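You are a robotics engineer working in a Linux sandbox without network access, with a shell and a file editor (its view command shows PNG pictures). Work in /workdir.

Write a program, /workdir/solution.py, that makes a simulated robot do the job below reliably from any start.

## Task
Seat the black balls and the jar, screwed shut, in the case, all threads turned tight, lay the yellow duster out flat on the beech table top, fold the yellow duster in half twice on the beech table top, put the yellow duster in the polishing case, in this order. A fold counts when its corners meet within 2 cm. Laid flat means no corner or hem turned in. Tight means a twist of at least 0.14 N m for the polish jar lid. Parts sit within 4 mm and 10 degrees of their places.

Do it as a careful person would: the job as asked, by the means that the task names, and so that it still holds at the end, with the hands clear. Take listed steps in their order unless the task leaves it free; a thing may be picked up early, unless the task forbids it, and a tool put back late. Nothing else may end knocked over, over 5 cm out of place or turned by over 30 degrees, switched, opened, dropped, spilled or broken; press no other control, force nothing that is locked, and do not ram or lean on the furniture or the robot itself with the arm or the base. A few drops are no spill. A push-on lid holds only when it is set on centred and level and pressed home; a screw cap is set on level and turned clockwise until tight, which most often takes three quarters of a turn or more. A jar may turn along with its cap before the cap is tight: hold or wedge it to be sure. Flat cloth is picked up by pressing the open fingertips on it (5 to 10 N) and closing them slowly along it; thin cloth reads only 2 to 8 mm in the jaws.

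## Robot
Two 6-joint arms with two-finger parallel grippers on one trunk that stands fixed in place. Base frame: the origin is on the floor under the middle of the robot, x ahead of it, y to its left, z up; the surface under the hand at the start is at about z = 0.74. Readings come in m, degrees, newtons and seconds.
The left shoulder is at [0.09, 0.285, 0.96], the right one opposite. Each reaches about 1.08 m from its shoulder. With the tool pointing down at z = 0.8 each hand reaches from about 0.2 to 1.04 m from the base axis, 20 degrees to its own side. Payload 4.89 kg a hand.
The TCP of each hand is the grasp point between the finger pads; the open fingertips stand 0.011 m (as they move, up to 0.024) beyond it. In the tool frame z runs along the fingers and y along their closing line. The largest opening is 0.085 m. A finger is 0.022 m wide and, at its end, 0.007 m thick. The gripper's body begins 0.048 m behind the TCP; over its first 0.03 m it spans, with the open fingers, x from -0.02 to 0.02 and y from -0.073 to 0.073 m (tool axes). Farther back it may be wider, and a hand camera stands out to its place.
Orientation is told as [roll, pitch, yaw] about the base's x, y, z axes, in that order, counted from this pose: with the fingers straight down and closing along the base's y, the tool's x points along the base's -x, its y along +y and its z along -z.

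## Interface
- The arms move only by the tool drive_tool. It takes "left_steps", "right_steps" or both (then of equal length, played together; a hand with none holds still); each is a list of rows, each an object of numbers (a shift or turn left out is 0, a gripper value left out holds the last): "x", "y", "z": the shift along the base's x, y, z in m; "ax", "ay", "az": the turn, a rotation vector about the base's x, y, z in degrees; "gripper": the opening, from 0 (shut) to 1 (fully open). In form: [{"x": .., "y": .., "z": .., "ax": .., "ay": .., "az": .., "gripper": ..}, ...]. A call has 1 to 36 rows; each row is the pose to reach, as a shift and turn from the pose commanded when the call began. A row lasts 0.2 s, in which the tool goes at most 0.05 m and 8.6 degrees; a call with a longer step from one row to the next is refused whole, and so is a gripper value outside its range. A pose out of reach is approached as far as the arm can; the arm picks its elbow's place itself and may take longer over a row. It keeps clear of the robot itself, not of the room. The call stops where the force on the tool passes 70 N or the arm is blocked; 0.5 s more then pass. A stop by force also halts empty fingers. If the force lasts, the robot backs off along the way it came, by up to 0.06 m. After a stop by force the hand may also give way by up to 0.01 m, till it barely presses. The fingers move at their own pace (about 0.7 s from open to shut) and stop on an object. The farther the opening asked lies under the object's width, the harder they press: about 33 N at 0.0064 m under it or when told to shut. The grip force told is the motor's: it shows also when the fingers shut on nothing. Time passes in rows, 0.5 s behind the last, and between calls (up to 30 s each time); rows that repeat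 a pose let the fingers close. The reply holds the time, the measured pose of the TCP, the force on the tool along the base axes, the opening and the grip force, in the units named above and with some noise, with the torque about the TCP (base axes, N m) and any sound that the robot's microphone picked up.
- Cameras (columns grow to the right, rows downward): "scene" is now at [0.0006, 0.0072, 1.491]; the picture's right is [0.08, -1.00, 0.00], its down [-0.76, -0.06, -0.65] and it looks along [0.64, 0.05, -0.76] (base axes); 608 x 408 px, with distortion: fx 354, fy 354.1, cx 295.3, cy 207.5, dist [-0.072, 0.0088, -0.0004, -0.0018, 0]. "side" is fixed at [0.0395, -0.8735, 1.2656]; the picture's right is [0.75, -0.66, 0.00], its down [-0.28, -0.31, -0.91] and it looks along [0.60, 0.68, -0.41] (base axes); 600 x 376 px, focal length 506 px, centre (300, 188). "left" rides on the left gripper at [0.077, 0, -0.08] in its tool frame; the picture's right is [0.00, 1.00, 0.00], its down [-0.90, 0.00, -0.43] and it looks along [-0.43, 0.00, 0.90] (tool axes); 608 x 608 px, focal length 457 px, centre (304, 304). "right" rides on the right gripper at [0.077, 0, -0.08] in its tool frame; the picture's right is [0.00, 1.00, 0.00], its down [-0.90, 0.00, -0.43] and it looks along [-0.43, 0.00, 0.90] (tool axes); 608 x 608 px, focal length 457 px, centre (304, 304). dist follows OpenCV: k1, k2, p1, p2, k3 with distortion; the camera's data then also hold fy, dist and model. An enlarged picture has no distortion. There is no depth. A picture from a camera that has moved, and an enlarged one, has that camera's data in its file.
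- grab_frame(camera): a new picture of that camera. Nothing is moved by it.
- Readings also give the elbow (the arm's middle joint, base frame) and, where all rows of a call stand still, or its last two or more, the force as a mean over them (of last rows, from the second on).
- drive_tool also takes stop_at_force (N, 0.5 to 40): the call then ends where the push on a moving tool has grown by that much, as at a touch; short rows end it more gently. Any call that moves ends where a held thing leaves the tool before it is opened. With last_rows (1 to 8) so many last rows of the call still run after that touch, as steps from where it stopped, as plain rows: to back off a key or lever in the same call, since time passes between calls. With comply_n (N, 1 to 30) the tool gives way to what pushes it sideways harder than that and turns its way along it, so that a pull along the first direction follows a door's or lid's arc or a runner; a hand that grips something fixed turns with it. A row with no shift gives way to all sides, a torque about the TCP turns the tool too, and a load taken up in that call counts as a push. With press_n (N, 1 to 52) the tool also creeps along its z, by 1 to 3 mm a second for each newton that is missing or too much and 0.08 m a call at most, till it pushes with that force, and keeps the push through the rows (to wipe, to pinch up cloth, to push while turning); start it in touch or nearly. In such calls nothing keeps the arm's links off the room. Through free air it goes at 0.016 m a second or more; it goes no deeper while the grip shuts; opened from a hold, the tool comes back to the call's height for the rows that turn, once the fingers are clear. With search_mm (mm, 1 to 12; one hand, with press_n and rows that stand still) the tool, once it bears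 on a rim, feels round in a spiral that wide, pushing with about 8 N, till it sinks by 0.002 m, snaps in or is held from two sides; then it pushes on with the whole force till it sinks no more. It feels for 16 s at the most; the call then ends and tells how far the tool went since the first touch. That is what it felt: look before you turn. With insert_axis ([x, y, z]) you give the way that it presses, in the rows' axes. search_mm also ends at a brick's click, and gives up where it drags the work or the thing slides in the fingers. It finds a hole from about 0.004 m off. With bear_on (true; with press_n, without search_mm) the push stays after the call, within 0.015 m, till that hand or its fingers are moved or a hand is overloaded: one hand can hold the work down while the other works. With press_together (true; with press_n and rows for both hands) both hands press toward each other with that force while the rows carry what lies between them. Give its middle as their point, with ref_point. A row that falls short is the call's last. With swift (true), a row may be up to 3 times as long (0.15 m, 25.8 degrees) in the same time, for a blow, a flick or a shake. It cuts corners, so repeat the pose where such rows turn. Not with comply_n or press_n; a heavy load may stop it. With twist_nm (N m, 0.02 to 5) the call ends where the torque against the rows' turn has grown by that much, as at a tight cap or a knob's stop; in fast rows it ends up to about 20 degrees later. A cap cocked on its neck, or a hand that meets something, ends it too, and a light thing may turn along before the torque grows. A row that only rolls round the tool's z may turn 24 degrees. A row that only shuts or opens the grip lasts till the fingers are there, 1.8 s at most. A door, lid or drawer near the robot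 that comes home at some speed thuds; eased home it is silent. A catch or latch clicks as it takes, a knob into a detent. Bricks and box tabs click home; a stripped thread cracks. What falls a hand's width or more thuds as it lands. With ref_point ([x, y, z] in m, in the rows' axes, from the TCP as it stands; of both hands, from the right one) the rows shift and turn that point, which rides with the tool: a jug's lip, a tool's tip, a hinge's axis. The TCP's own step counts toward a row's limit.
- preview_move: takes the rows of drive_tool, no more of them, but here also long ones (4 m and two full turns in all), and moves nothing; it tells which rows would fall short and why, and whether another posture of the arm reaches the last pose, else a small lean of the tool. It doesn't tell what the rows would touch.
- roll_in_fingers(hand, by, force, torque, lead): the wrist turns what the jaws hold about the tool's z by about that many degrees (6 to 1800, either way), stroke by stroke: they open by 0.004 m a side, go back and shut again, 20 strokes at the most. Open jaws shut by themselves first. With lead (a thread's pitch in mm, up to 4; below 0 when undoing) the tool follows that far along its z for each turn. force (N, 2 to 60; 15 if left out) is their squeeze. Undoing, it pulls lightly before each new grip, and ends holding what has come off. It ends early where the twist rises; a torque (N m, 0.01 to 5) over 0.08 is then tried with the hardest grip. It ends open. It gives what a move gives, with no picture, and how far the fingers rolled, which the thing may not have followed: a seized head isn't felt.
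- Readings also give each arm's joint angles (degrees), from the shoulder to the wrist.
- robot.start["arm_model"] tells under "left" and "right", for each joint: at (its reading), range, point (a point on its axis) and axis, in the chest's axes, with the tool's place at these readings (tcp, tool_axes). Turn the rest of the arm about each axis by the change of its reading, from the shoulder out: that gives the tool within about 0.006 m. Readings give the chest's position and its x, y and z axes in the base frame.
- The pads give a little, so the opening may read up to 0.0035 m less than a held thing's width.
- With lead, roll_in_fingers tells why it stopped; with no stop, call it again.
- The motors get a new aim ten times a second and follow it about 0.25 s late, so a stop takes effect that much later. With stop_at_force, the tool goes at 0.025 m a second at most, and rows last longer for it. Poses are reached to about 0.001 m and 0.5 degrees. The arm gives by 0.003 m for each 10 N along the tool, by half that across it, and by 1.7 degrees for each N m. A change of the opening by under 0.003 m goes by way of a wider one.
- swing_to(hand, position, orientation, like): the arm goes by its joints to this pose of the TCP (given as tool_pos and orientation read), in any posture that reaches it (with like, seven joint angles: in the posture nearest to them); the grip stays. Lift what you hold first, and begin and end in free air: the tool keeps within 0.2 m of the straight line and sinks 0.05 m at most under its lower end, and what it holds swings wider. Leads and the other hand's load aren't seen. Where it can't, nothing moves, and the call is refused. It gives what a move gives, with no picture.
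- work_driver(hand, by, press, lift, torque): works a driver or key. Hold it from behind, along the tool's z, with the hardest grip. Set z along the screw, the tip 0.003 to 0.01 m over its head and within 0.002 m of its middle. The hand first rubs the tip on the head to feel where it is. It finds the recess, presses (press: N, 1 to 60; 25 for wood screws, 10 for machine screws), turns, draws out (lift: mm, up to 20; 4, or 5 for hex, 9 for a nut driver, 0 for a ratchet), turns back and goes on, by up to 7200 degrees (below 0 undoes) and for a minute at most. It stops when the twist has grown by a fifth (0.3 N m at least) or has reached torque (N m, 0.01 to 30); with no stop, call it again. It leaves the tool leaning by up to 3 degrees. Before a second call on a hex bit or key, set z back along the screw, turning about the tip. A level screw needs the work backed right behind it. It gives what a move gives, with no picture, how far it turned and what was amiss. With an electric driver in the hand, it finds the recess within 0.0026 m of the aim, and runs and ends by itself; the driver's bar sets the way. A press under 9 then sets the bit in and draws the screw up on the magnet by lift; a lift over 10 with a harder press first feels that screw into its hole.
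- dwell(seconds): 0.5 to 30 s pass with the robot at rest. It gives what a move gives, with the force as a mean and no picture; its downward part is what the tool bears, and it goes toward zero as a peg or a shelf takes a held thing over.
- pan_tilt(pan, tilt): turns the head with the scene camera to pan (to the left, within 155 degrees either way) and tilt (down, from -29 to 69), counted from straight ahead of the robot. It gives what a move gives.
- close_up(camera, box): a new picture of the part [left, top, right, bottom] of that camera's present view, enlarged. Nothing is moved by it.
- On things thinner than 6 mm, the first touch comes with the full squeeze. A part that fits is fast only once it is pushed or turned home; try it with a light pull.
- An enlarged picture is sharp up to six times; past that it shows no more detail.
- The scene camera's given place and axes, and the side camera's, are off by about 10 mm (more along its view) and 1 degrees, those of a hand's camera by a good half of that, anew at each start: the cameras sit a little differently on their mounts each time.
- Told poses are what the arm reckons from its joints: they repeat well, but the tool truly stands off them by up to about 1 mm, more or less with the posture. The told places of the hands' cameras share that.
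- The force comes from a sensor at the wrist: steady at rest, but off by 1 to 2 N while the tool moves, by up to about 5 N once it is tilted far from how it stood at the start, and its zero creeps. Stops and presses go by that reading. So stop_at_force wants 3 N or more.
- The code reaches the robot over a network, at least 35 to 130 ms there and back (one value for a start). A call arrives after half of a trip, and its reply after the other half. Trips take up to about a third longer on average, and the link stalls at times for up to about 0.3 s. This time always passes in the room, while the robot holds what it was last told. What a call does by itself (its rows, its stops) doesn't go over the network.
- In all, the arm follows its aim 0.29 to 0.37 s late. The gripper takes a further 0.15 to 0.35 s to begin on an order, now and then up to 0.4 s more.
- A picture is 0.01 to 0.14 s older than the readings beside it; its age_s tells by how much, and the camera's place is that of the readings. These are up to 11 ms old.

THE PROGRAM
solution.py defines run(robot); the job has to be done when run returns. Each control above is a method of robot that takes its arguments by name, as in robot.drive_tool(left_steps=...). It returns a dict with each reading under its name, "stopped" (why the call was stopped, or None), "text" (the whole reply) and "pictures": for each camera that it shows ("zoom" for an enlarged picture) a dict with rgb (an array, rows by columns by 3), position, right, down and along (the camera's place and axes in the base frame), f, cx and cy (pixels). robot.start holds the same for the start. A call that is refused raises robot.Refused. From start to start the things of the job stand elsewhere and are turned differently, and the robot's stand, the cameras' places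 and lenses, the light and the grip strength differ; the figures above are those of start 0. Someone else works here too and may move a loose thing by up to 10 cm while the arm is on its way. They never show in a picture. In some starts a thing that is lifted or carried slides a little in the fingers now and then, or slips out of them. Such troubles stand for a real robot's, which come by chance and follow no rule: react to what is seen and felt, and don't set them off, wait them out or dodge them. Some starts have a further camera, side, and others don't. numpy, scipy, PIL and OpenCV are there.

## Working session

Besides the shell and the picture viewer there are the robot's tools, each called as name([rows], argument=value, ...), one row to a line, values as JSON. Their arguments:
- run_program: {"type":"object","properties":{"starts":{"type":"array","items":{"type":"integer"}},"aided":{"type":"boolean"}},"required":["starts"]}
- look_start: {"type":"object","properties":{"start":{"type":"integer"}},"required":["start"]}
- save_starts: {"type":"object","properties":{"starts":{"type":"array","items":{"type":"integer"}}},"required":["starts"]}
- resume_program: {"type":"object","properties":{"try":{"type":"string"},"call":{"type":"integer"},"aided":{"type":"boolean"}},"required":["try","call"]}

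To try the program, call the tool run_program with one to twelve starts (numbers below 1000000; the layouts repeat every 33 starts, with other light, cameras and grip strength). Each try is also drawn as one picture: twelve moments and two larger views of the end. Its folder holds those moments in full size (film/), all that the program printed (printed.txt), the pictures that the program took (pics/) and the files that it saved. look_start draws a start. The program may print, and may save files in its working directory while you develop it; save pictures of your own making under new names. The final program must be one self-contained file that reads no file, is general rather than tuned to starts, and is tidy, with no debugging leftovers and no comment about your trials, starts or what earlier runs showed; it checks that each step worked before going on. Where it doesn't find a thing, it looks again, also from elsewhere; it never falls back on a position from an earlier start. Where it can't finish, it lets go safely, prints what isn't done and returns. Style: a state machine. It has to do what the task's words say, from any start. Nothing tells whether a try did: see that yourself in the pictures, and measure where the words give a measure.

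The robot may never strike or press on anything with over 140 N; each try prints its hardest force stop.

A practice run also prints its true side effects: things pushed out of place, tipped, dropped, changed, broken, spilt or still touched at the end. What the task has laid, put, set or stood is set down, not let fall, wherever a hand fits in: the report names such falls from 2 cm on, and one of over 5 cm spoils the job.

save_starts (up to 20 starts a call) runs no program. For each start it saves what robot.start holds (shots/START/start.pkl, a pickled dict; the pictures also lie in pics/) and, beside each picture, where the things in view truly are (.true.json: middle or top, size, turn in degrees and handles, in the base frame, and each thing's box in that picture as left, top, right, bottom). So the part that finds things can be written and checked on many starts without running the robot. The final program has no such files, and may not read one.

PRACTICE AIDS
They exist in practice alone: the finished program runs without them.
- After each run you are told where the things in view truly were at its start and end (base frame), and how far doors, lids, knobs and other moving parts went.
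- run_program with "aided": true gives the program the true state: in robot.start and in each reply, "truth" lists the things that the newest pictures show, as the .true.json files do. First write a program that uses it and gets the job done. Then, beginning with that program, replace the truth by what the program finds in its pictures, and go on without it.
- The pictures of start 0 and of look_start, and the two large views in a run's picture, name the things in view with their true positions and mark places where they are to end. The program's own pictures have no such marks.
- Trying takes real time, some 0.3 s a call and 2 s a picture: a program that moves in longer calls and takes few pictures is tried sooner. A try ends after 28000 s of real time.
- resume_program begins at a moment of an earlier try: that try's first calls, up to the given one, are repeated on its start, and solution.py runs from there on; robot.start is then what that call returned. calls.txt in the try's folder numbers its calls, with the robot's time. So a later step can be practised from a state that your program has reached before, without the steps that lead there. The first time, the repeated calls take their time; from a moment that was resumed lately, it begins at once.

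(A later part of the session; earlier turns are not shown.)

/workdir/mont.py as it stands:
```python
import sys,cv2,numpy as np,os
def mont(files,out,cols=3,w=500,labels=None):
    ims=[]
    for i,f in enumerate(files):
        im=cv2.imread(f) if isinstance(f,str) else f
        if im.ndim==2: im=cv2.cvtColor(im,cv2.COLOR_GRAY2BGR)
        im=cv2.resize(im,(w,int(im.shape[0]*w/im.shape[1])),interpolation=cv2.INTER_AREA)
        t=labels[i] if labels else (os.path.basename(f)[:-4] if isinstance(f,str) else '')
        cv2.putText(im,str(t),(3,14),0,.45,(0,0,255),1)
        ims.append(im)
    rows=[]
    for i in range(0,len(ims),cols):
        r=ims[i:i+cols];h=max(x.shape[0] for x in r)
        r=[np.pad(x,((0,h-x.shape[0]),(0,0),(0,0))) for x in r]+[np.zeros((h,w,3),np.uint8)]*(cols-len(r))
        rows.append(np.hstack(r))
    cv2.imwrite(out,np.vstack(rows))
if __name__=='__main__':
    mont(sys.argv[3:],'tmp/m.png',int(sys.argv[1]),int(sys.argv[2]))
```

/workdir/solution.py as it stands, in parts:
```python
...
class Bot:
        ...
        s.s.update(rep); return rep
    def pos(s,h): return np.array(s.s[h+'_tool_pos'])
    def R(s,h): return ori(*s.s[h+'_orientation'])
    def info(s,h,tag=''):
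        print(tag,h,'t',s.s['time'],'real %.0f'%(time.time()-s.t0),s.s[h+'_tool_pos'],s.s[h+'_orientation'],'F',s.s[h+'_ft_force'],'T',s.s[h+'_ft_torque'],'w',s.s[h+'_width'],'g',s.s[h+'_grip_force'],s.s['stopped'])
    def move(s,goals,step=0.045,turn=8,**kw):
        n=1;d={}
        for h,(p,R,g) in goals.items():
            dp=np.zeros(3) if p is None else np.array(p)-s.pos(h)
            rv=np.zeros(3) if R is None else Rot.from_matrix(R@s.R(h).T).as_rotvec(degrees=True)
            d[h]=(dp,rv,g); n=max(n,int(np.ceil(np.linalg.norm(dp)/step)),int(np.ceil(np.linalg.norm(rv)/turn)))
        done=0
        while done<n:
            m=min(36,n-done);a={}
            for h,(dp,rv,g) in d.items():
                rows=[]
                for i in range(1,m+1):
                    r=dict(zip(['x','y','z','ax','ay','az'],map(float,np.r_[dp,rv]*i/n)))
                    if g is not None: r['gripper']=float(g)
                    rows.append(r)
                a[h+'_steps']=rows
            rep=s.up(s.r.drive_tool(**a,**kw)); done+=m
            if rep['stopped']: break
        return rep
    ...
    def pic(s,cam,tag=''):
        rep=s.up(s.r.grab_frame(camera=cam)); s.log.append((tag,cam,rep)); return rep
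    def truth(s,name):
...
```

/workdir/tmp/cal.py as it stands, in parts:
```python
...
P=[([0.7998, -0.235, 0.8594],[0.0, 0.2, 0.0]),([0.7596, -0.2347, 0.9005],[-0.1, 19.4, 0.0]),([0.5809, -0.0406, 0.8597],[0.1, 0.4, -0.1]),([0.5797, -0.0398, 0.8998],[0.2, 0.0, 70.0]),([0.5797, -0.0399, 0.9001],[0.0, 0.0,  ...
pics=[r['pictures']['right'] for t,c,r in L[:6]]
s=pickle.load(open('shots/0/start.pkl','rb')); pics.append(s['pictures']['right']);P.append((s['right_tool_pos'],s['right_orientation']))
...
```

View /workdir/tmp/m.png

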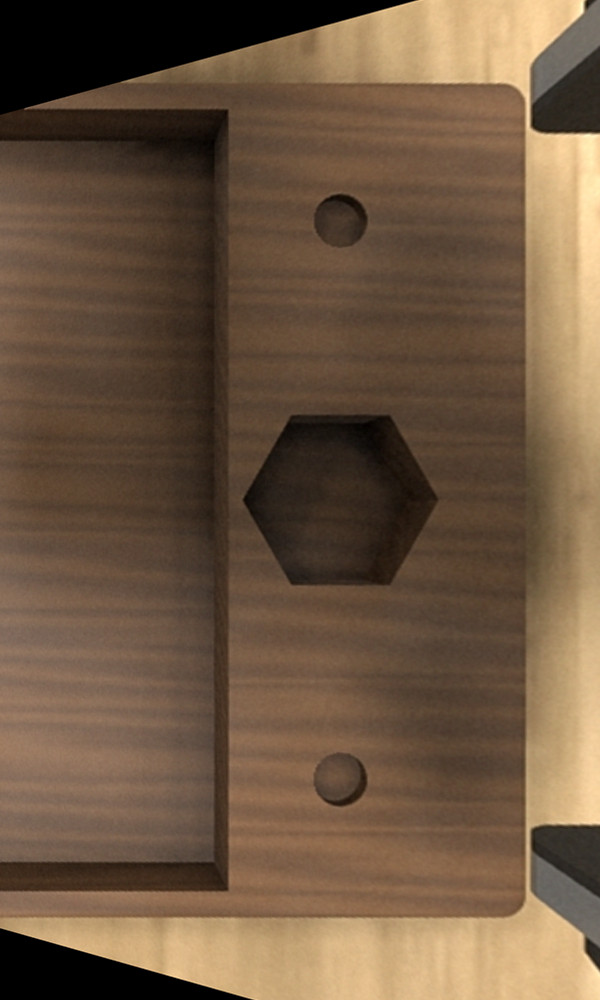

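```bash
cd /workdir && mkdir -p src && cat > src/a_core.py <<'E'
"""Packs the polishing case: both balls, the jar screwed shut, then the duster, spread and folded twice.

Lengths are in metres and angles in degrees, in the base frame. A pose is (x, y, z, yaw, lean_x, lean_y):
the TCP, the tool's turn about the vertical, and the horizontal way and amount by which the fingers lean.
"""
import itertools
from collections import Counter, namedtuple

import cv2
import numpy as np
from scipy import ndimage
from scipy.optimize import least_squares, minimize
from scipy.spatial.distance import cdist
from scipy.spatial.transform import Rotation

HANDS = ("left", "right")
OTHER = {"left": "right", "right": "left"}
UP = np.array([0.0, 0.0, 1.0])

# The robot
TOOL_DOWN = np.diag([-1.0, 1.0, -1.0])
CAMERA_PLACE = np.array([0.077, 0.0, -0.08])
CAMERA_AXES = np.array([[0.0, 1.0, 0.0], [-0.9026, 0.0, -0.4305], [-0.4305, 0.0, 0.9026]]).T
FULL_OPEN = 0.085
FINGER_HALF_WIDTH = 0.011
ROW_KEYS = ("x", "y", "z", "ax", "ay", "az")
MAX_ROWS = 36

# The things
TABLE_Z = 0.74
BALL_RADIUS = 0.0064
REST_LIFT = 0.0048
JAR_FLATS, JAR_SHOULDER, JAR_HEIGHT, NECK_RADIUS = 0.041, 0.035, 0.045, 0.0172
LID_RADIUS, LID_HEIGHT = 0.0205, 0.012
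CASE_HALF, CASE_HEIGHT, CASE_FLOOR = np.array([0.1385, 0.1043]), 0.020, 0.005
TRAY_AT, TRAY_HALF = np.array([-0.034, 0.0]), 0.0975
POCKET_AT, POCKET_FLATS = np.array([0.0922, 0.0]), 0.0425
SOCKETS_AT = np.array([[0.0922, 0.07], [0.0922, -0.07]])
DUSTER_SIDE = 0.30


class Setback(Exception):
    """A step did not work out; the state machine recovers and tries it again."""


# ---------------------------------------------------------------- geometry

def unit(vector):
    return vector / max(np.linalg.norm(vector), 1e-9)


def distance(a, b):
    return float(np.linalg.norm(np.subtract(a, b)))


def heading(angle):
    return np.array([np.cos(np.radians(angle)), np.sin(np.radians(angle))])


def bearing(vector):
    return float(np.degrees(np.arctan2(vector[1], vector[0])))


def wrap(angle, period=360.0):
    return (angle + period / 2) % period - period / 2


def above(points, height):
    """Points of the plan at a height over the table."""
    points = np.asarray(points, float)[..., :2]
    return np.concatenate([points, np.full(points.shape[:-1] + (1,), TABLE_Z + height)], axis=-1)


def ring(centre, radius, count=24, start=0.0):
    return np.asarray(centre)[:2] + radius * heading(start + np.arange(count) * 360 / count).T


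def rectangle(half):
    return np.array([[1, 1], [-1, 1], [-1, -1], [1, -1]]) * half


class Frame:
    """An origin and a direction in the plan."""

    def __init__(self, origin, angle):
        self.origin, self.angle = np.array(origin, float), float(angle)
        self.axes = np.array([heading(angle), heading(angle + 90)])

    def to_base(self, points):
        return self.origin + np.asarray(points) @ self.axes

    def to_local(self, points):
        return (np.asarray(points)[..., :2] - self.origin) @ self.axes.T


def tool_axes(pose):
    lean = Rotation.from_rotvec([pose[5], -pose[4], 0.0], degrees=True)
    return (lean * Rotation.from_rotvec([0.0, 0.0, pose[3]], degrees=True)).as_matrix() @ TOOL_DOWN


def turn_between(pose, goal):
    return Rotation.from_matrix(tool_axes(goal) @ tool_axes(pose).T).as_rotvec(degrees=True)


def shifted(pose, shift):
    moved = np.array(pose, float)
    moved[:len(shift)] += shift
    return moved


def raised(pose, rise):
    return shifted(pose, UP * rise)


def tip_length(width):
    """How far the fingertips stand beyond the TCP; they swing on an arc as they close."""
    return 0.057 * np.sqrt(1 - (width / 0.114 - 0.103) ** 2) - 0.0329


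def pose_with(offset, point, yaw, lean=(0.0, 0.0)):
    """The pose that brings a place given in tool axes to a point."""
    pose = np.r_[point, yaw, lean]
    return shifted(pose, -tool_axes(pose) @ offset)


def place_of(offset, pose):
    return pose[:3] + tool_axes(pose) @ offset


TIP = UP * tip_length(0.0)


# ---------------------------------------------------------------- arms

class Arm:
    """Reach and outline of one arm, taken from the robot's own joint model."""

    def __init__(self, model, chest):
        point, axis = np.array(model["point"]) + chest, np.array(model["axis"])
        tcp = np.array(model["tcp"]) + chest
        self.base = point[0]
        self.upper = np.linalg.norm(np.cross(point[3] - point[1], axis[1]))
        self.fore = np.linalg.norm(np.cross(point[4] - point[3], axis[1]))
        self.inset = (point[5] - point[0]) @ axis[1]
        self.knuckle = abs((point[6] - point[5]) @ axis[5])
        self.tool = abs((tcp - point[5]) @ axis[6])

    def azimuth(self, point):
        out = np.asarray(point)[:2] - self.base[:2]
        return bearing(out) - np.degrees(np.arcsin(np.clip(self.inset / np.linalg.norm(out), -1, 1)))

    def wrist(self, pose):
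        """The three wrist joints, from the forearm's end to the tool's root."""
        along = tool_axes(pose)[:, 2]
        root = pose[:3] - self.tool * along
        side = np.r_[heading(self.azimuth(root) + 90), 0.0]
        middle = root - self.knuckle * unit(np.cross(along, side))
        return middle - self.inset * side, middle, root

    def spare(self, pose):
        """The stretch that the arm has left at a pose; below zero it is out of reach."""
        if abs(pose[3] - self.azimuth(pose)) > 160:
            return -1.0
        return self.upper + self.fore - 0.010 - distance(self.wrist(pose)[0], self.base)

    def leaning(self, offset, point, yaw, lean=(0.0, 0.0), most=60):
        """Like pose_with, leaning outward as much as it takes to reach; None if that is too much."""
        out = heading(self.azimuth(point))
        for more in range(0, most + 1, 2):
            pose = pose_with(offset, point, yaw, lean + more * out)
            if self.spare(pose) >= 0:
                return pose
        return None

    def pitching(self, offset, point, yaw, most=34):
        """Like leaning, but about the fingers' closing line only, which thus stays level."""
        way = heading(yaw) * np.sign(heading(yaw) @ heading(self.azimuth(point)))
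        for pitch in range(0, most + 1, 2):
            pose = pose_with(offset, point, yaw, pitch * way)
            if min(self.spare(pose), self.spare(raised(pose, 0.06))) >= 0:
                return pose
        return None

    def spheres(self, pose):
        """Centres and radii of spheres that cover the forearm, wrist, gripper and camera."""
        end, middle, root = self.wrist(pose)
        span, way = distance(end, self.base), unit(end - self.base)
        along = (span ** 2 + self.upper ** 2 - self.fore ** 2) / (2 * span)
        elbow = self.base + along * way + np.sqrt(max(self.upper ** 2 - along ** 2, 0)) * unit(UP - way * way[2])
        gripper = np.array([[0, 0, 0.01], [0, 0.03, -0.03], [0, -0.03, -0.03], [0, 0.035, -0.065],
                            [0, -0.035, -0.065], CAMERA_PLACE, [0, 0, -0.11], [0, 0, -0.15], [0, 0, -0.19]])
        centres = np.vstack([np.linspace(elbow, end, 7), (end + middle) / 2, middle, root,
                             pose[:3] + gripper @ tool_axes(pose).T])
        return centres, np.r_[[0.06] * 10, 0.02, [0.027] * 4, 0.03, [0.048] * 3]


class Rig:
    """The robot's calls, with its latest readings and the hand cameras' true mounts."""

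    def __init__(self, robot):
        self.robot = robot
        self.readings = dict(robot.start)
        chest = np.array(robot.start["chest position"])
        self.arms = {hand: Arm(robot.start["arm_model"][hand], chest) for hand in HANDS}
        self.mounts = {hand: np.zeros(6) for hand in HANDS}

    def call(self, name, **arguments):
        reply = getattr(self.robot, name)(**arguments)
        self.readings.update(reply)
        DBG.call(self, name, arguments, reply)  #DBG
        return reply

    def width(self, hand):
        return self.readings[hand + "_width"]

    def force(self, hand):
        return np.array(self.readings[hand + "_ft_force"])

    def pose(self, hand):
        position = np.array(self.readings[hand + "_tool_pos"])
        turn = Rotation.from_euler("xyz", self.readings[hand + "_orientation"], degrees=True)
        along = turn.apply(-UP)
        lean = unit(along[:2]) * np.degrees(np.arctan2(np.linalg.norm(along[:2]), -along[2]))
        upright = Rotation.from_rotvec([-lean[1], lean[0], 0.0], degrees=True) * turn
        azimuth = self.arms[hand].azimuth(position)
        return np.r_[position, azimuth + wrap(upright.as_rotvec(degrees=True)[2] - azimuth), lean]

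    def gap(self, poses):
        """The least room between the two arms at these poses."""
        (left, left_radii), (right, right_radii) = (self.arms[hand].spheres(poses[hand]) for hand in HANDS)
        return (cdist(left, right) - left_radii[:, None] - right_radii).min()

    def follow(self, paths, pace=0.045, turn_pace=7.5, width=None, **options):
        """Moves the hands together through their lists of poses; returns why that was stopped, or None."""
        tracks = {hand: [self.pose(hand)] for hand in paths}
        for goals in zip(*paths.values()):
            legs = [(track[-1], goal) for track, goal in zip(tracks.values(), goals)]
            length = max(max(distance(a[:3], b[:3]) / pace, distance(a[3:], b[3:]) / turn_pace) for a, b in legs)
            for track, (a, b) in zip(tracks.values(), legs):
                track.extend(np.linspace(a, b, int(length) + 2)[1:])
        done, last = 0, len(next(iter(tracks.values()))) - 1
        while done < last:
            end = min(done + MAX_ROWS, last)
            while any(distance(pose[3:], track[done][3:]) > 150
                      for track in tracks.values() for pose in track[done:end + 1]):
                end -= 1
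            steps = {hand + "_steps": [self.row(track[done], pose, width) for pose in track[done + 1:end + 1]]
                     for hand, track in tracks.items()}
            stopped = self.call("drive_tool", **steps, **options)["stopped"]
            if stopped:
                return stopped
            done = end
        return None

    @staticmethod
    def row(origin, pose, width):
        row = dict(zip(ROW_KEYS, np.r_[pose[:3] - origin[:3], turn_between(origin, pose)].tolist()))
        if width is not None:
            row["gripper"] = float(np.clip(width / FULL_OPEN, 0, 1))
        return row

    def move_all(self, paths, **options):
        """Like follow, for moves that have to arrive."""
        if any(pose is None for path in paths.values() for pose in path):
            raise Setback("a pose is out of reach")
        stopped = self.follow(paths, **options)
        if stopped:
            raise Setback(stopped)
        for hand, path in paths.items():
            if distance(self.pose(hand)[:3], path[-1][:3]) > 0.015:
                raise Setback(f"the {hand} hand fell short of its goal")

    def move(self, hand, *path, **options):
        self.move_all({hand: path}, **options)

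    def travel(self, hand, goal, height=0.11, **options):
        """Goes to a pose by a way that keeps the TCP at least this high over the table."""
        if goal is None:
            raise Setback("a pose is out of reach")
        way = [raised(pose, TABLE_Z + height - pose[2]) for pose in (self.pose(hand), goal)
               if pose[2] < TABLE_Z + height]
        self.move(hand, *way, goal, **options)

    def touch(self, hand, depth, force=4.0):
        """Sinks by at most this depth; tells whether the tool met something."""
        return bool(self.follow({hand: [raised(self.pose(hand), -depth)]}, pace=0.003, stop_at_force=force))

    def grip(self, hands, *widths, **options):
        rows = [{"gripper": float(np.clip(width / FULL_OPEN, 0, 1))} for width in widths]
        self.call("drive_tool", **{hand + "_steps": rows for hand in hands}, **options)

    def view(self, hand):
        picture = self.call("grab_frame", camera=hand)["pictures"][hand]
        return View.of_hand(picture, self.pose(hand), self.mounts[hand])

    def sighting(self, hand, point, reach, yaw=None, lean=(0.0, 0.0)):
        """The pose whose camera sees a point from this far, clear of the fingers."""
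        arm = self.arms[hand]
        offset = CAMERA_PLACE + reach * CAMERA_AXES @ unit(np.array([0.0, -0.17, 1.0]))
        return arm.leaning(offset, point, arm.azimuth(point) if yaw is None else yaw, np.array(lean))

    def look(self, hand, point, reach, yaw=None, lean=(0.0, 0.0)):
        self.travel(hand, self.sighting(hand, point, reach, yaw, lean), width=FULL_OPEN)
        self.call("dwell", seconds=0.5)
        return self.view(hand)

E
cat > src/b_view.py <<'E'

# ---------------------------------------------------------------- pictures

class View:
    """A picture with the place and lens of its camera."""

    def __init__(self, picture, position=None, axes=None):
        self.picture, self.rgb = picture, picture["rgb"]
        self.position = np.array(picture["position"]) if position is None else position
        self.axes = np.c_[picture["right"], picture["down"], picture["along"]] if axes is None else axes
        self.focal = np.array([picture["f"], picture.get("fy", picture["f"])])
        self.centre = np.array([picture["cx"], picture["cy"]]) - 0.5
        self.radial = np.array(picture.get("dist", (0.0, 0.0)))[:2]

    @classmethod
    def of_hand(cls, picture, pose, mount):
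        axes = tool_axes(pose) @ CAMERA_AXES @ Rotation.from_rotvec(mount[3:]).as_matrix()
        return cls(picture, place_of(CAMERA_PLACE + mount[:3], pose), axes)

    def bulge(self, rays):
        square = np.minimum((rays ** 2).sum(axis=-1, keepdims=True), 2.0)
        return 1 + self.radial[0] * square + self.radial[1] * square ** 2

    def project(self, points):
        local = (points - self.position) @ self.axes
        rays = local[..., :2] / np.maximum(local[..., 2:], 1e-3)
        return (rays * self.bulge(rays) * self.focal + self.centre).astype(np.float32)

    def ground(self, pixels, height=0.0):
        """Where the rays through these pixels come to a height over the table."""
        seen = rays = (np.asarray(pixels, float) - self.centre) / self.focal
        for _ in range(4):
            rays = seen / self.bulge(rays)
        rays = rays @ self.axes.T[:2] + self.axes[:, 2]
        return self.position[:2] + rays[..., :2] * (TABLE_Z + height - self.position[2]) / rays[..., 2:]

    def sample(self, image, points):
        """The values of an image of this view at points in space."""
        pixels = self.project(points).reshape(-1, 2)
        values = ndimage.map_coordinates(image, pixels.T[::-1], order=1, mode="nearest", output=np.float32)
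        return values.reshape(points.shape[:-1])


class Plan:
    """A view redrawn to scale as seen from above, with its colours told relative to the table's wood."""

    def __init__(self, view, centre, half, scale, height=0.0):
        self.view, self.scale, self.corner = view, scale, np.asarray(centre)[:2] - half
        steps = np.arange(int(2 * half / scale))
        self.points = self.to_base(np.stack(np.meshgrid(steps, steps), axis=-1))
        pixels = view.project(above(self.points, height))
        self.seen = ((pixels >= 0) & (pixels <= np.array(view.rgb.shape[1::-1]) - 1)).all(axis=-1)
        self.rgb = cv2.remap(view.rgb, pixels, None, cv2.INTER_LINEAR, borderMode=cv2.BORDER_REPLICATE)
        self.light, self.red, self.yellow = np.moveaxis(tones(self.rgb) - wood_tone(view.rgb), -1, 0)

    def to_base(self, cells):
        return self.corner + np.asarray(cells) * self.scale

    def to_cells(self, points):
        return np.round((np.asarray(points)[..., :2] - self.corner) / self.scale).astype(np.int32)

    def inside(self, polygon):
        return cv2.fillPoly(np.zeros(self.seen.shape, np.uint8), [self.to_cells(polygon)], 1) > 0

    def at(self, image, points):
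        cells = np.clip(self.to_cells(points), 0, len(image) - 1)
        return image[cells[..., 1], cells[..., 0]]

    def disc(self, size):
        cells = int(size / self.scale) // 2 * 2 + 1
        return cv2.getStructuringElement(cv2.MORPH_ELLIPSE, (cells, cells))

    def blobs(self, mask, speck=0.0, crack=0.0):
        """The outlines of a mask's patches, largest first, with cracks closed and specks left out."""
        mask = cv2.morphologyEx((mask & self.seen).astype(np.uint8), cv2.MORPH_CLOSE, self.disc(crack))
        mask = cv2.morphologyEx(mask, cv2.MORPH_OPEN, self.disc(speck))
        contours = cv2.findContours(mask, cv2.RETR_EXTERNAL, cv2.CHAIN_APPROX_NONE)[0]
        outlines = [self.to_base(contour[:, 0]) for contour in contours if cv2.contourArea(contour) > 0]
        return sorted(outlines, key=area, reverse=True)

    def wood(self):
        return self.seen & (self.light > -0.6) & (abs(self.red) < 0.13) & (abs(self.yellow - 0.02) < 0.22)


def tones(rgb):
    """Logarithms of green, of red over green and of green over blue."""
    red, green, blue = np.moveaxis(np.log(cv2.GaussianBlur(rgb.astype(np.float32), (0, 0), 0.8) + 8), -1, 0)
    return np.stack([green, red - green, green - blue], axis=-1)


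def wood_tone(rgb):
    """The tones of the light, warm wood in a picture, whatever the camera's exposure and cast."""
    values = tones(rgb)[::3, ::3].reshape(-1, 3)
    light, red, yellow = values.T
    warm = values[(red > 0.02) & (red < 0.42) & (yellow > 0.17) & (yellow < 0.68) & (yellow > red) & (light > 4.4)]
    if len(warm) < 50:
        return np.array([5.15, 0.21, 0.37], np.float32)
    return np.median(warm[warm[:, 0] > np.percentile(warm[:, 0], 95) - 0.4], axis=0)


def area(outline):
    return cv2.contourArea(np.float32(outline))


def centroid(outline):
    moments = cv2.moments(np.float32(outline) * 1000)
    return np.array([moments["m10"], moments["m01"]]) / moments["m00"] / 1000


def hull(points):
    return cv2.convexHull(np.float32(points))[:, 0].astype(float)


def depth_in(outline, point):
    """How far a point lies inside an outline; below zero outside it."""
    return cv2.pointPolygonTest(np.float32(outline), (float(point[0]), float(point[1])), True)


def box_around(outline, towards):
    """The frame and half sizes of the least rectangle round an outline, with its x axis nearest a bearing."""
    centre, _, angle = cv2.minAreaRect(np.float32(outline) * 1000)
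    frame = Frame(np.array(centre) / 1000, towards + wrap(angle - towards, 90))
    return frame, abs(frame.to_local(outline)).max(axis=0)

E
cat > src/dbg.py <<'E'

class _Dbg:
    def __init__(s):
        import time
        s.time=time; s.t0=time.time(); s.n=0; s.pics=[]; s.f=None; s.rig=None; s.tag=''; s.snaps={}; s.on=False
    def log(s,*a):
        if not s.on: return
        if s.f is None: s.f=open('log.txt','w')
        def f(x):
            if isinstance(x,np.ndarray): return str(np.round(x.astype(float),4).tolist())
            if isinstance(x,(float,np.floating)): return '%.4f'%x
            return str(x)
        s.f.write('#%d t%s '%(s.n,s.rig.readings['time'] if s.rig else 0)+' '.join(f(x) for x in a)+'\n'); s.f.flush()
    def call(s,rig,name,args,reply):
        s.rig=rig; s.n+=1; s.on=True
        if name in('grab_frame','close_up'):
            for c,p in reply['pictures'].items():
                q=dict(p); q['rgb']=cv2.imencode('.png',p['rgb'])[1]
                cam=args['camera']
                s.pics.append(dict(n=s.n,tag=s.tag,cam=cam,pic=q,pose=rig.pose(cam) if cam in HANDS else None,mount=rig.mounts[cam].copy() if cam in HANDS else None,truth=reply.get('truth'),t=rig.readings['time']))
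            s.log('  .',name,args,'pic',len(s.pics)-1)
        else:
            hs=[h for h in HANDS if h+'_steps' in args or args.get('hand')==h]
            s.log('  .',name,{k:(len(v) if 'steps' in k else v) for k,v in args.items()},*[x for h in hs for x in (h[0],np.round(rig.pose(h),4)[:3],np.round(rig.pose(h)[3:],1),'w',rig.width(h),'g',rig.readings[h+'_grip_force'],'F',rig.force(h),'Tz',rig.readings[h+'_ft_torque'][2])],'|'.join(l for l in reply['text'].split('\n') if not l.startswith(('time','left_','right_','chest','head','left joints','right joints')))[:330])
    def truth(s,name,key='centre'):
        return [t for t in (s.rig.readings.get('truth') or []) if t['name']==name and key in t]
    def cloth(s,tag):
        for t in s.truth('yellow duster'): s.log('TRUE',tag,t['own_corners'],'open',t['lies_open'],'top',t['top_z'],{k:v for k,v in t.items() if k not in('own_corners','lies_open','top_z','name','centre','corners','box')})
    def snap(s,job):
        import pickle
        s.snaps[s.n]=pickle.dumps(s.plain({k:v for k,v in job.__dict__.items() if k!='rig'}|{'_mounts':job.rig.mounts,'_model':job.rig.readings['arm_model']}))
    def plain(s,d):
        return {k:(('Frame',v.origin,v.angle) if isinstance(v,Frame) else v) for k,v in d.items()}
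    def save(s):
        import pickle
        s.log('real seconds',s.time.time()-s.t0,'cpu',s.time.process_time())
        pickle.dump(s.pics,open('pics.pkl','wb')); pickle.dump(s.snaps,open('snaps.pkl','wb'))
DBG=_Dbg()
E
cat > build.py <<'E'
import sys,glob
def build(mode='dbg',extra=None,out='solution.py'):
    t=''.join(open(f).read() for f in sorted(glob.glob('/workdir/src/[a-z]_*.py')))
    if mode=='final': t=''.join(l for l in t.splitlines(True) if '#DBG' not in l)
    else: t+=open('/workdir/src/dbg.py').read()
    if extra: t+='\n'+open(extra).read()
    open('/workdir/'+out,'w').write(t)
if __name__=='__main__':
    build(*sys.argv[1:]); build('dbg',None,'lib.py')
E
python3 build.py; cat > tmp/t1.py <<'E'
import sys;sys.path.insert(0,'.')
from lib import *
import pickle,json
from mont import mont
ims=[]
for s in range(33):
    d=pickle.load(open(f'shots/{s}/start.pkl','rb'))
    T=json.load(open(f'shots/{s}/pics/000_scene.true.json'))['things']
    tt=[x for x in T if 'table' in x['name']][0]; F=Frame(tt['top'][:2],tt['yaw']-90)
    v=View(d['pictures']['scene']);p=Plan(v,(0.6,-0.1),1.1,0.004)
    def st(poly):
        m=p.inside(poly);return np.round([np.median(x[m]) for x in (p.light,p.red,p.yellow)],2)
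    du=[x for x in T if 'duster' in x['name']][0]
    b=p.blobs(p.wood(),0.05,0.0)
    fr,h=box_around(b[0],bearing(centroid(b[0])))
    print(s,wood_tone(v.rgb).round(2),'case',st(F.to_base([-.03,-.315]+rectangle(.07))),'cloth',st(ring(du['centre'],.03)),'tab',F.to_local(fr.origin).round(3),round(fr.angle-F.angle,1),h.round(3))
    if s in(0,3,5,10,13,17,22,24,26,28,31,32):
        im=p.rgb[...,::-1].copy();im[~p.seen]=0;im[p.wood()]//=np.uint8([1,1,2])
        cv2.polylines(im,[p.to_cells(fr.to_base(rectangle(h)))],True,(0,0,255));ims.append(im[:,100:430])
mont(ims,'tmp/m.png',6,270)
E
python3 tmp/t1.py
```

```text
0 [5.14 0.18 0.33] case [-0.58  0.11 -0.01] cloth [-0.09 -0.02  0.49] tab [0.001 0.006] 0.0 [0.324 0.618]
1 [5.26 0.16 0.27] case [-0.71  0.11 -0.01] cloth [-0.06 -0.03  0.42] tab [-0.013  0.004] 0.0 [0.318 0.612]
2 [5.27 0.14 0.28] case [-0.57  0.11 -0.01] cloth [-0.28 -0.    0.41] tab [0.005 0.014] -0.0 [0.322 0.62 ]
3 [5.2  0.17 0.28] case [-0.59  0.12  0.01] cloth [-0.24 -0.03  0.37] tab [-0.025  0.01 ] -0.0 [0.306 0.592]
4 [5.22 0.22 0.32] case [-0.57  0.12 -0.  ] cloth [-0.09 -0.03  0.49] tab [-0.027  0.016] 0.0 [0.31  0.596]
5 [5.22 0.16 0.23] case [-0.59  0.11 -0.  ] cloth [-0.13 -0.04  0.35] tab [-0.035  0.112] 0.6 [0.306 0.48 ]
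6 [5.25 0.15 0.24] case [-0.79  0.1  -0.01] cloth [-0.23 -0.02  0.47] tab [ 0.029 -0.008] 1.3 [0.316 0.618]
7 [5.16 0.22 0.3 ] case [-0.59  0.11 -0.01] cloth [-0.11 -0.04  0.42] tab [-0.017 -0.004] 1.2 [0.315 0.608]
8 [5.27 0.23 0.32] case [-0.56  0.12  0.01] cloth [-0.12 -0.02  0.49] tab [0.007 0.01 ] 0.0 [0.318 0.612]
9 [5.16 0.17 0.29] case [-0.58  0.12 -0.  ] cloth [-0.36 -0.02  0.56] tab [-0.019 -0.002] -0.0 [0.308 0.602]
10 [5.22 0.06 0.2 ] case [-0.58  0.09 -0.03] cloth [-0.19 -0.03  0.41] tab [-0.034  0.09 ] 0.6 [0.303 0.487]
11 [5.27 0.18 0.26] case [-0.6   0.11 -0.01] cloth [-0.22 -0.04  0.4 ] tab [-0.041 -0.01 ] 0.0 [0.298 0.6  ]
12 [5.25 0.14 0.25] case [-0.61  0.11  0.  ] cloth [-0.4   0.01  0.48] tab [0.023 0.002] -0.0 [0.324 0.624]
13 [5.26 0.2  0.31] case [-0.59  0.12 -0.01] cloth [-0.33 -0.01  0.47] tab [ 0.016 -0.019] 0.8 [0.335 0.619]
14 [5.36 0.17 0.31] case [-0.58  0.12  0.01] cloth [-0.05 -0.04  0.29] tab [-0.028  0.018] -1.0 [0.319 0.619]
15 [5.28 0.17 0.28] case [-0.62  0.11 -0.01] cloth [-0.04 -0.02  0.61] tab [0.007 0.022] -0.0 [0.312 0.606]
16 [5.29 0.14 0.28] case [-0.59  0.11 -0.01] cloth [-0.34 -0.02  0.33] tab [-0.043  0.02 ] 0.6 [0.302 0.593]
17 [5.11 0.19 0.28] case [-0.68  0.1  -0.02] cloth [-0.51  0.    0.65] tab [-0.017  0.001] -0.4 [0.296 0.599]
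18 [5.21 0.15 0.24] case [-0.58  0.11 -0.  ] cloth [-0.67  0.02  0.38] tab [0.02  0.038] -0.3 [0.327 0.625]
19 [5.28 0.15 0.23] case [-0.63  0.11 -0.  ] cloth [-0.04 -0.03  0.6 ] tab [-0.036  0.006] -1.8 [0.307 0.599]
20 [5.27 0.16 0.26] case [-0.59  0.11 -0.  ] cloth [-0.13 -0.02  0.58] tab [-0.003 -0.002] -0.8 [0.319 0.605]
21 [5.2  0.19 0.27] case [-0.85  0.09 -0.02] cloth [-0.22 -0.02  0.63] tab [0.011 0.03 ] 0.0 [0.308 0.61 ]
22 [5.18 0.12 0.22] case [-0.57  0.11 -0.01] cloth [-0.16 -0.02  0.55] tab [-0.009 -0.002] 0.0 [0.308 0.598]
23 [5.31 0.17 0.28] case [-0.58  0.11 -0.  ] cloth [-0.12 -0.02  0.5 ] tab [-0.013 -0.   ] -0.0 [0.302 0.596]
24 [5.23 0.17 0.29] case [-0.6   0.11  0.  ] cloth [-0.06 -0.03  0.48] tab [-0.033  0.034] -0.5 [0.316 0.6  ]
25 [5.23 0.16 0.25] case [-0.57  0.11  0.  ] cloth [-0.08 -0.03  0.48] tab [-0.004 -0.01 ] 0.7 [0.327 0.618]
26 [5.14 0.16 0.32] case [-0.59  0.11 -0.01] cloth [-0.24 -0.04  0.31] tab [-0.021 -0.009] -1.4 [0.299 0.591]
27 [5.25 0.16 0.26] case [-0.57  0.11 -0.01] cloth [-0.12 -0.03  0.42] tab [-0.049  0.008] -2.1 [0.297 0.583]
28 [5.11 0.21 0.34] case [-0.59  0.11 -0.01] cloth [-0.17 -0.04  0.34] tab [-0.025  0.006] -0.0 [0.302 0.596]
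29 [5.25 0.15 0.26] case [-0.61  0.11 -0.  ] cloth [-0.16 -0.03  0.29] tab [-0.037 -0.008] 0.0 [0.302 0.59 ]
30 [5.18 0.17 0.27] case [-0.59  0.11 -0.01] cloth [-0.15 -0.02  0.49] tab [-0.012 -0.03 ] 0.5 [0.31  0.598]
31 [5.32 0.2  0.36] case [-0.59  0.13  0.01] cloth [-0.08 -0.02  0.51] tab [-0.035  0.023] -2.2 [0.302 0.599]
32 [5.25 0.17 0.29] case [-0.87  0.11 -0.01] cloth [-0.04 -0.02  0.65] tab [-0.002  0.002] -1.3 [0.317 0.61 ]
```

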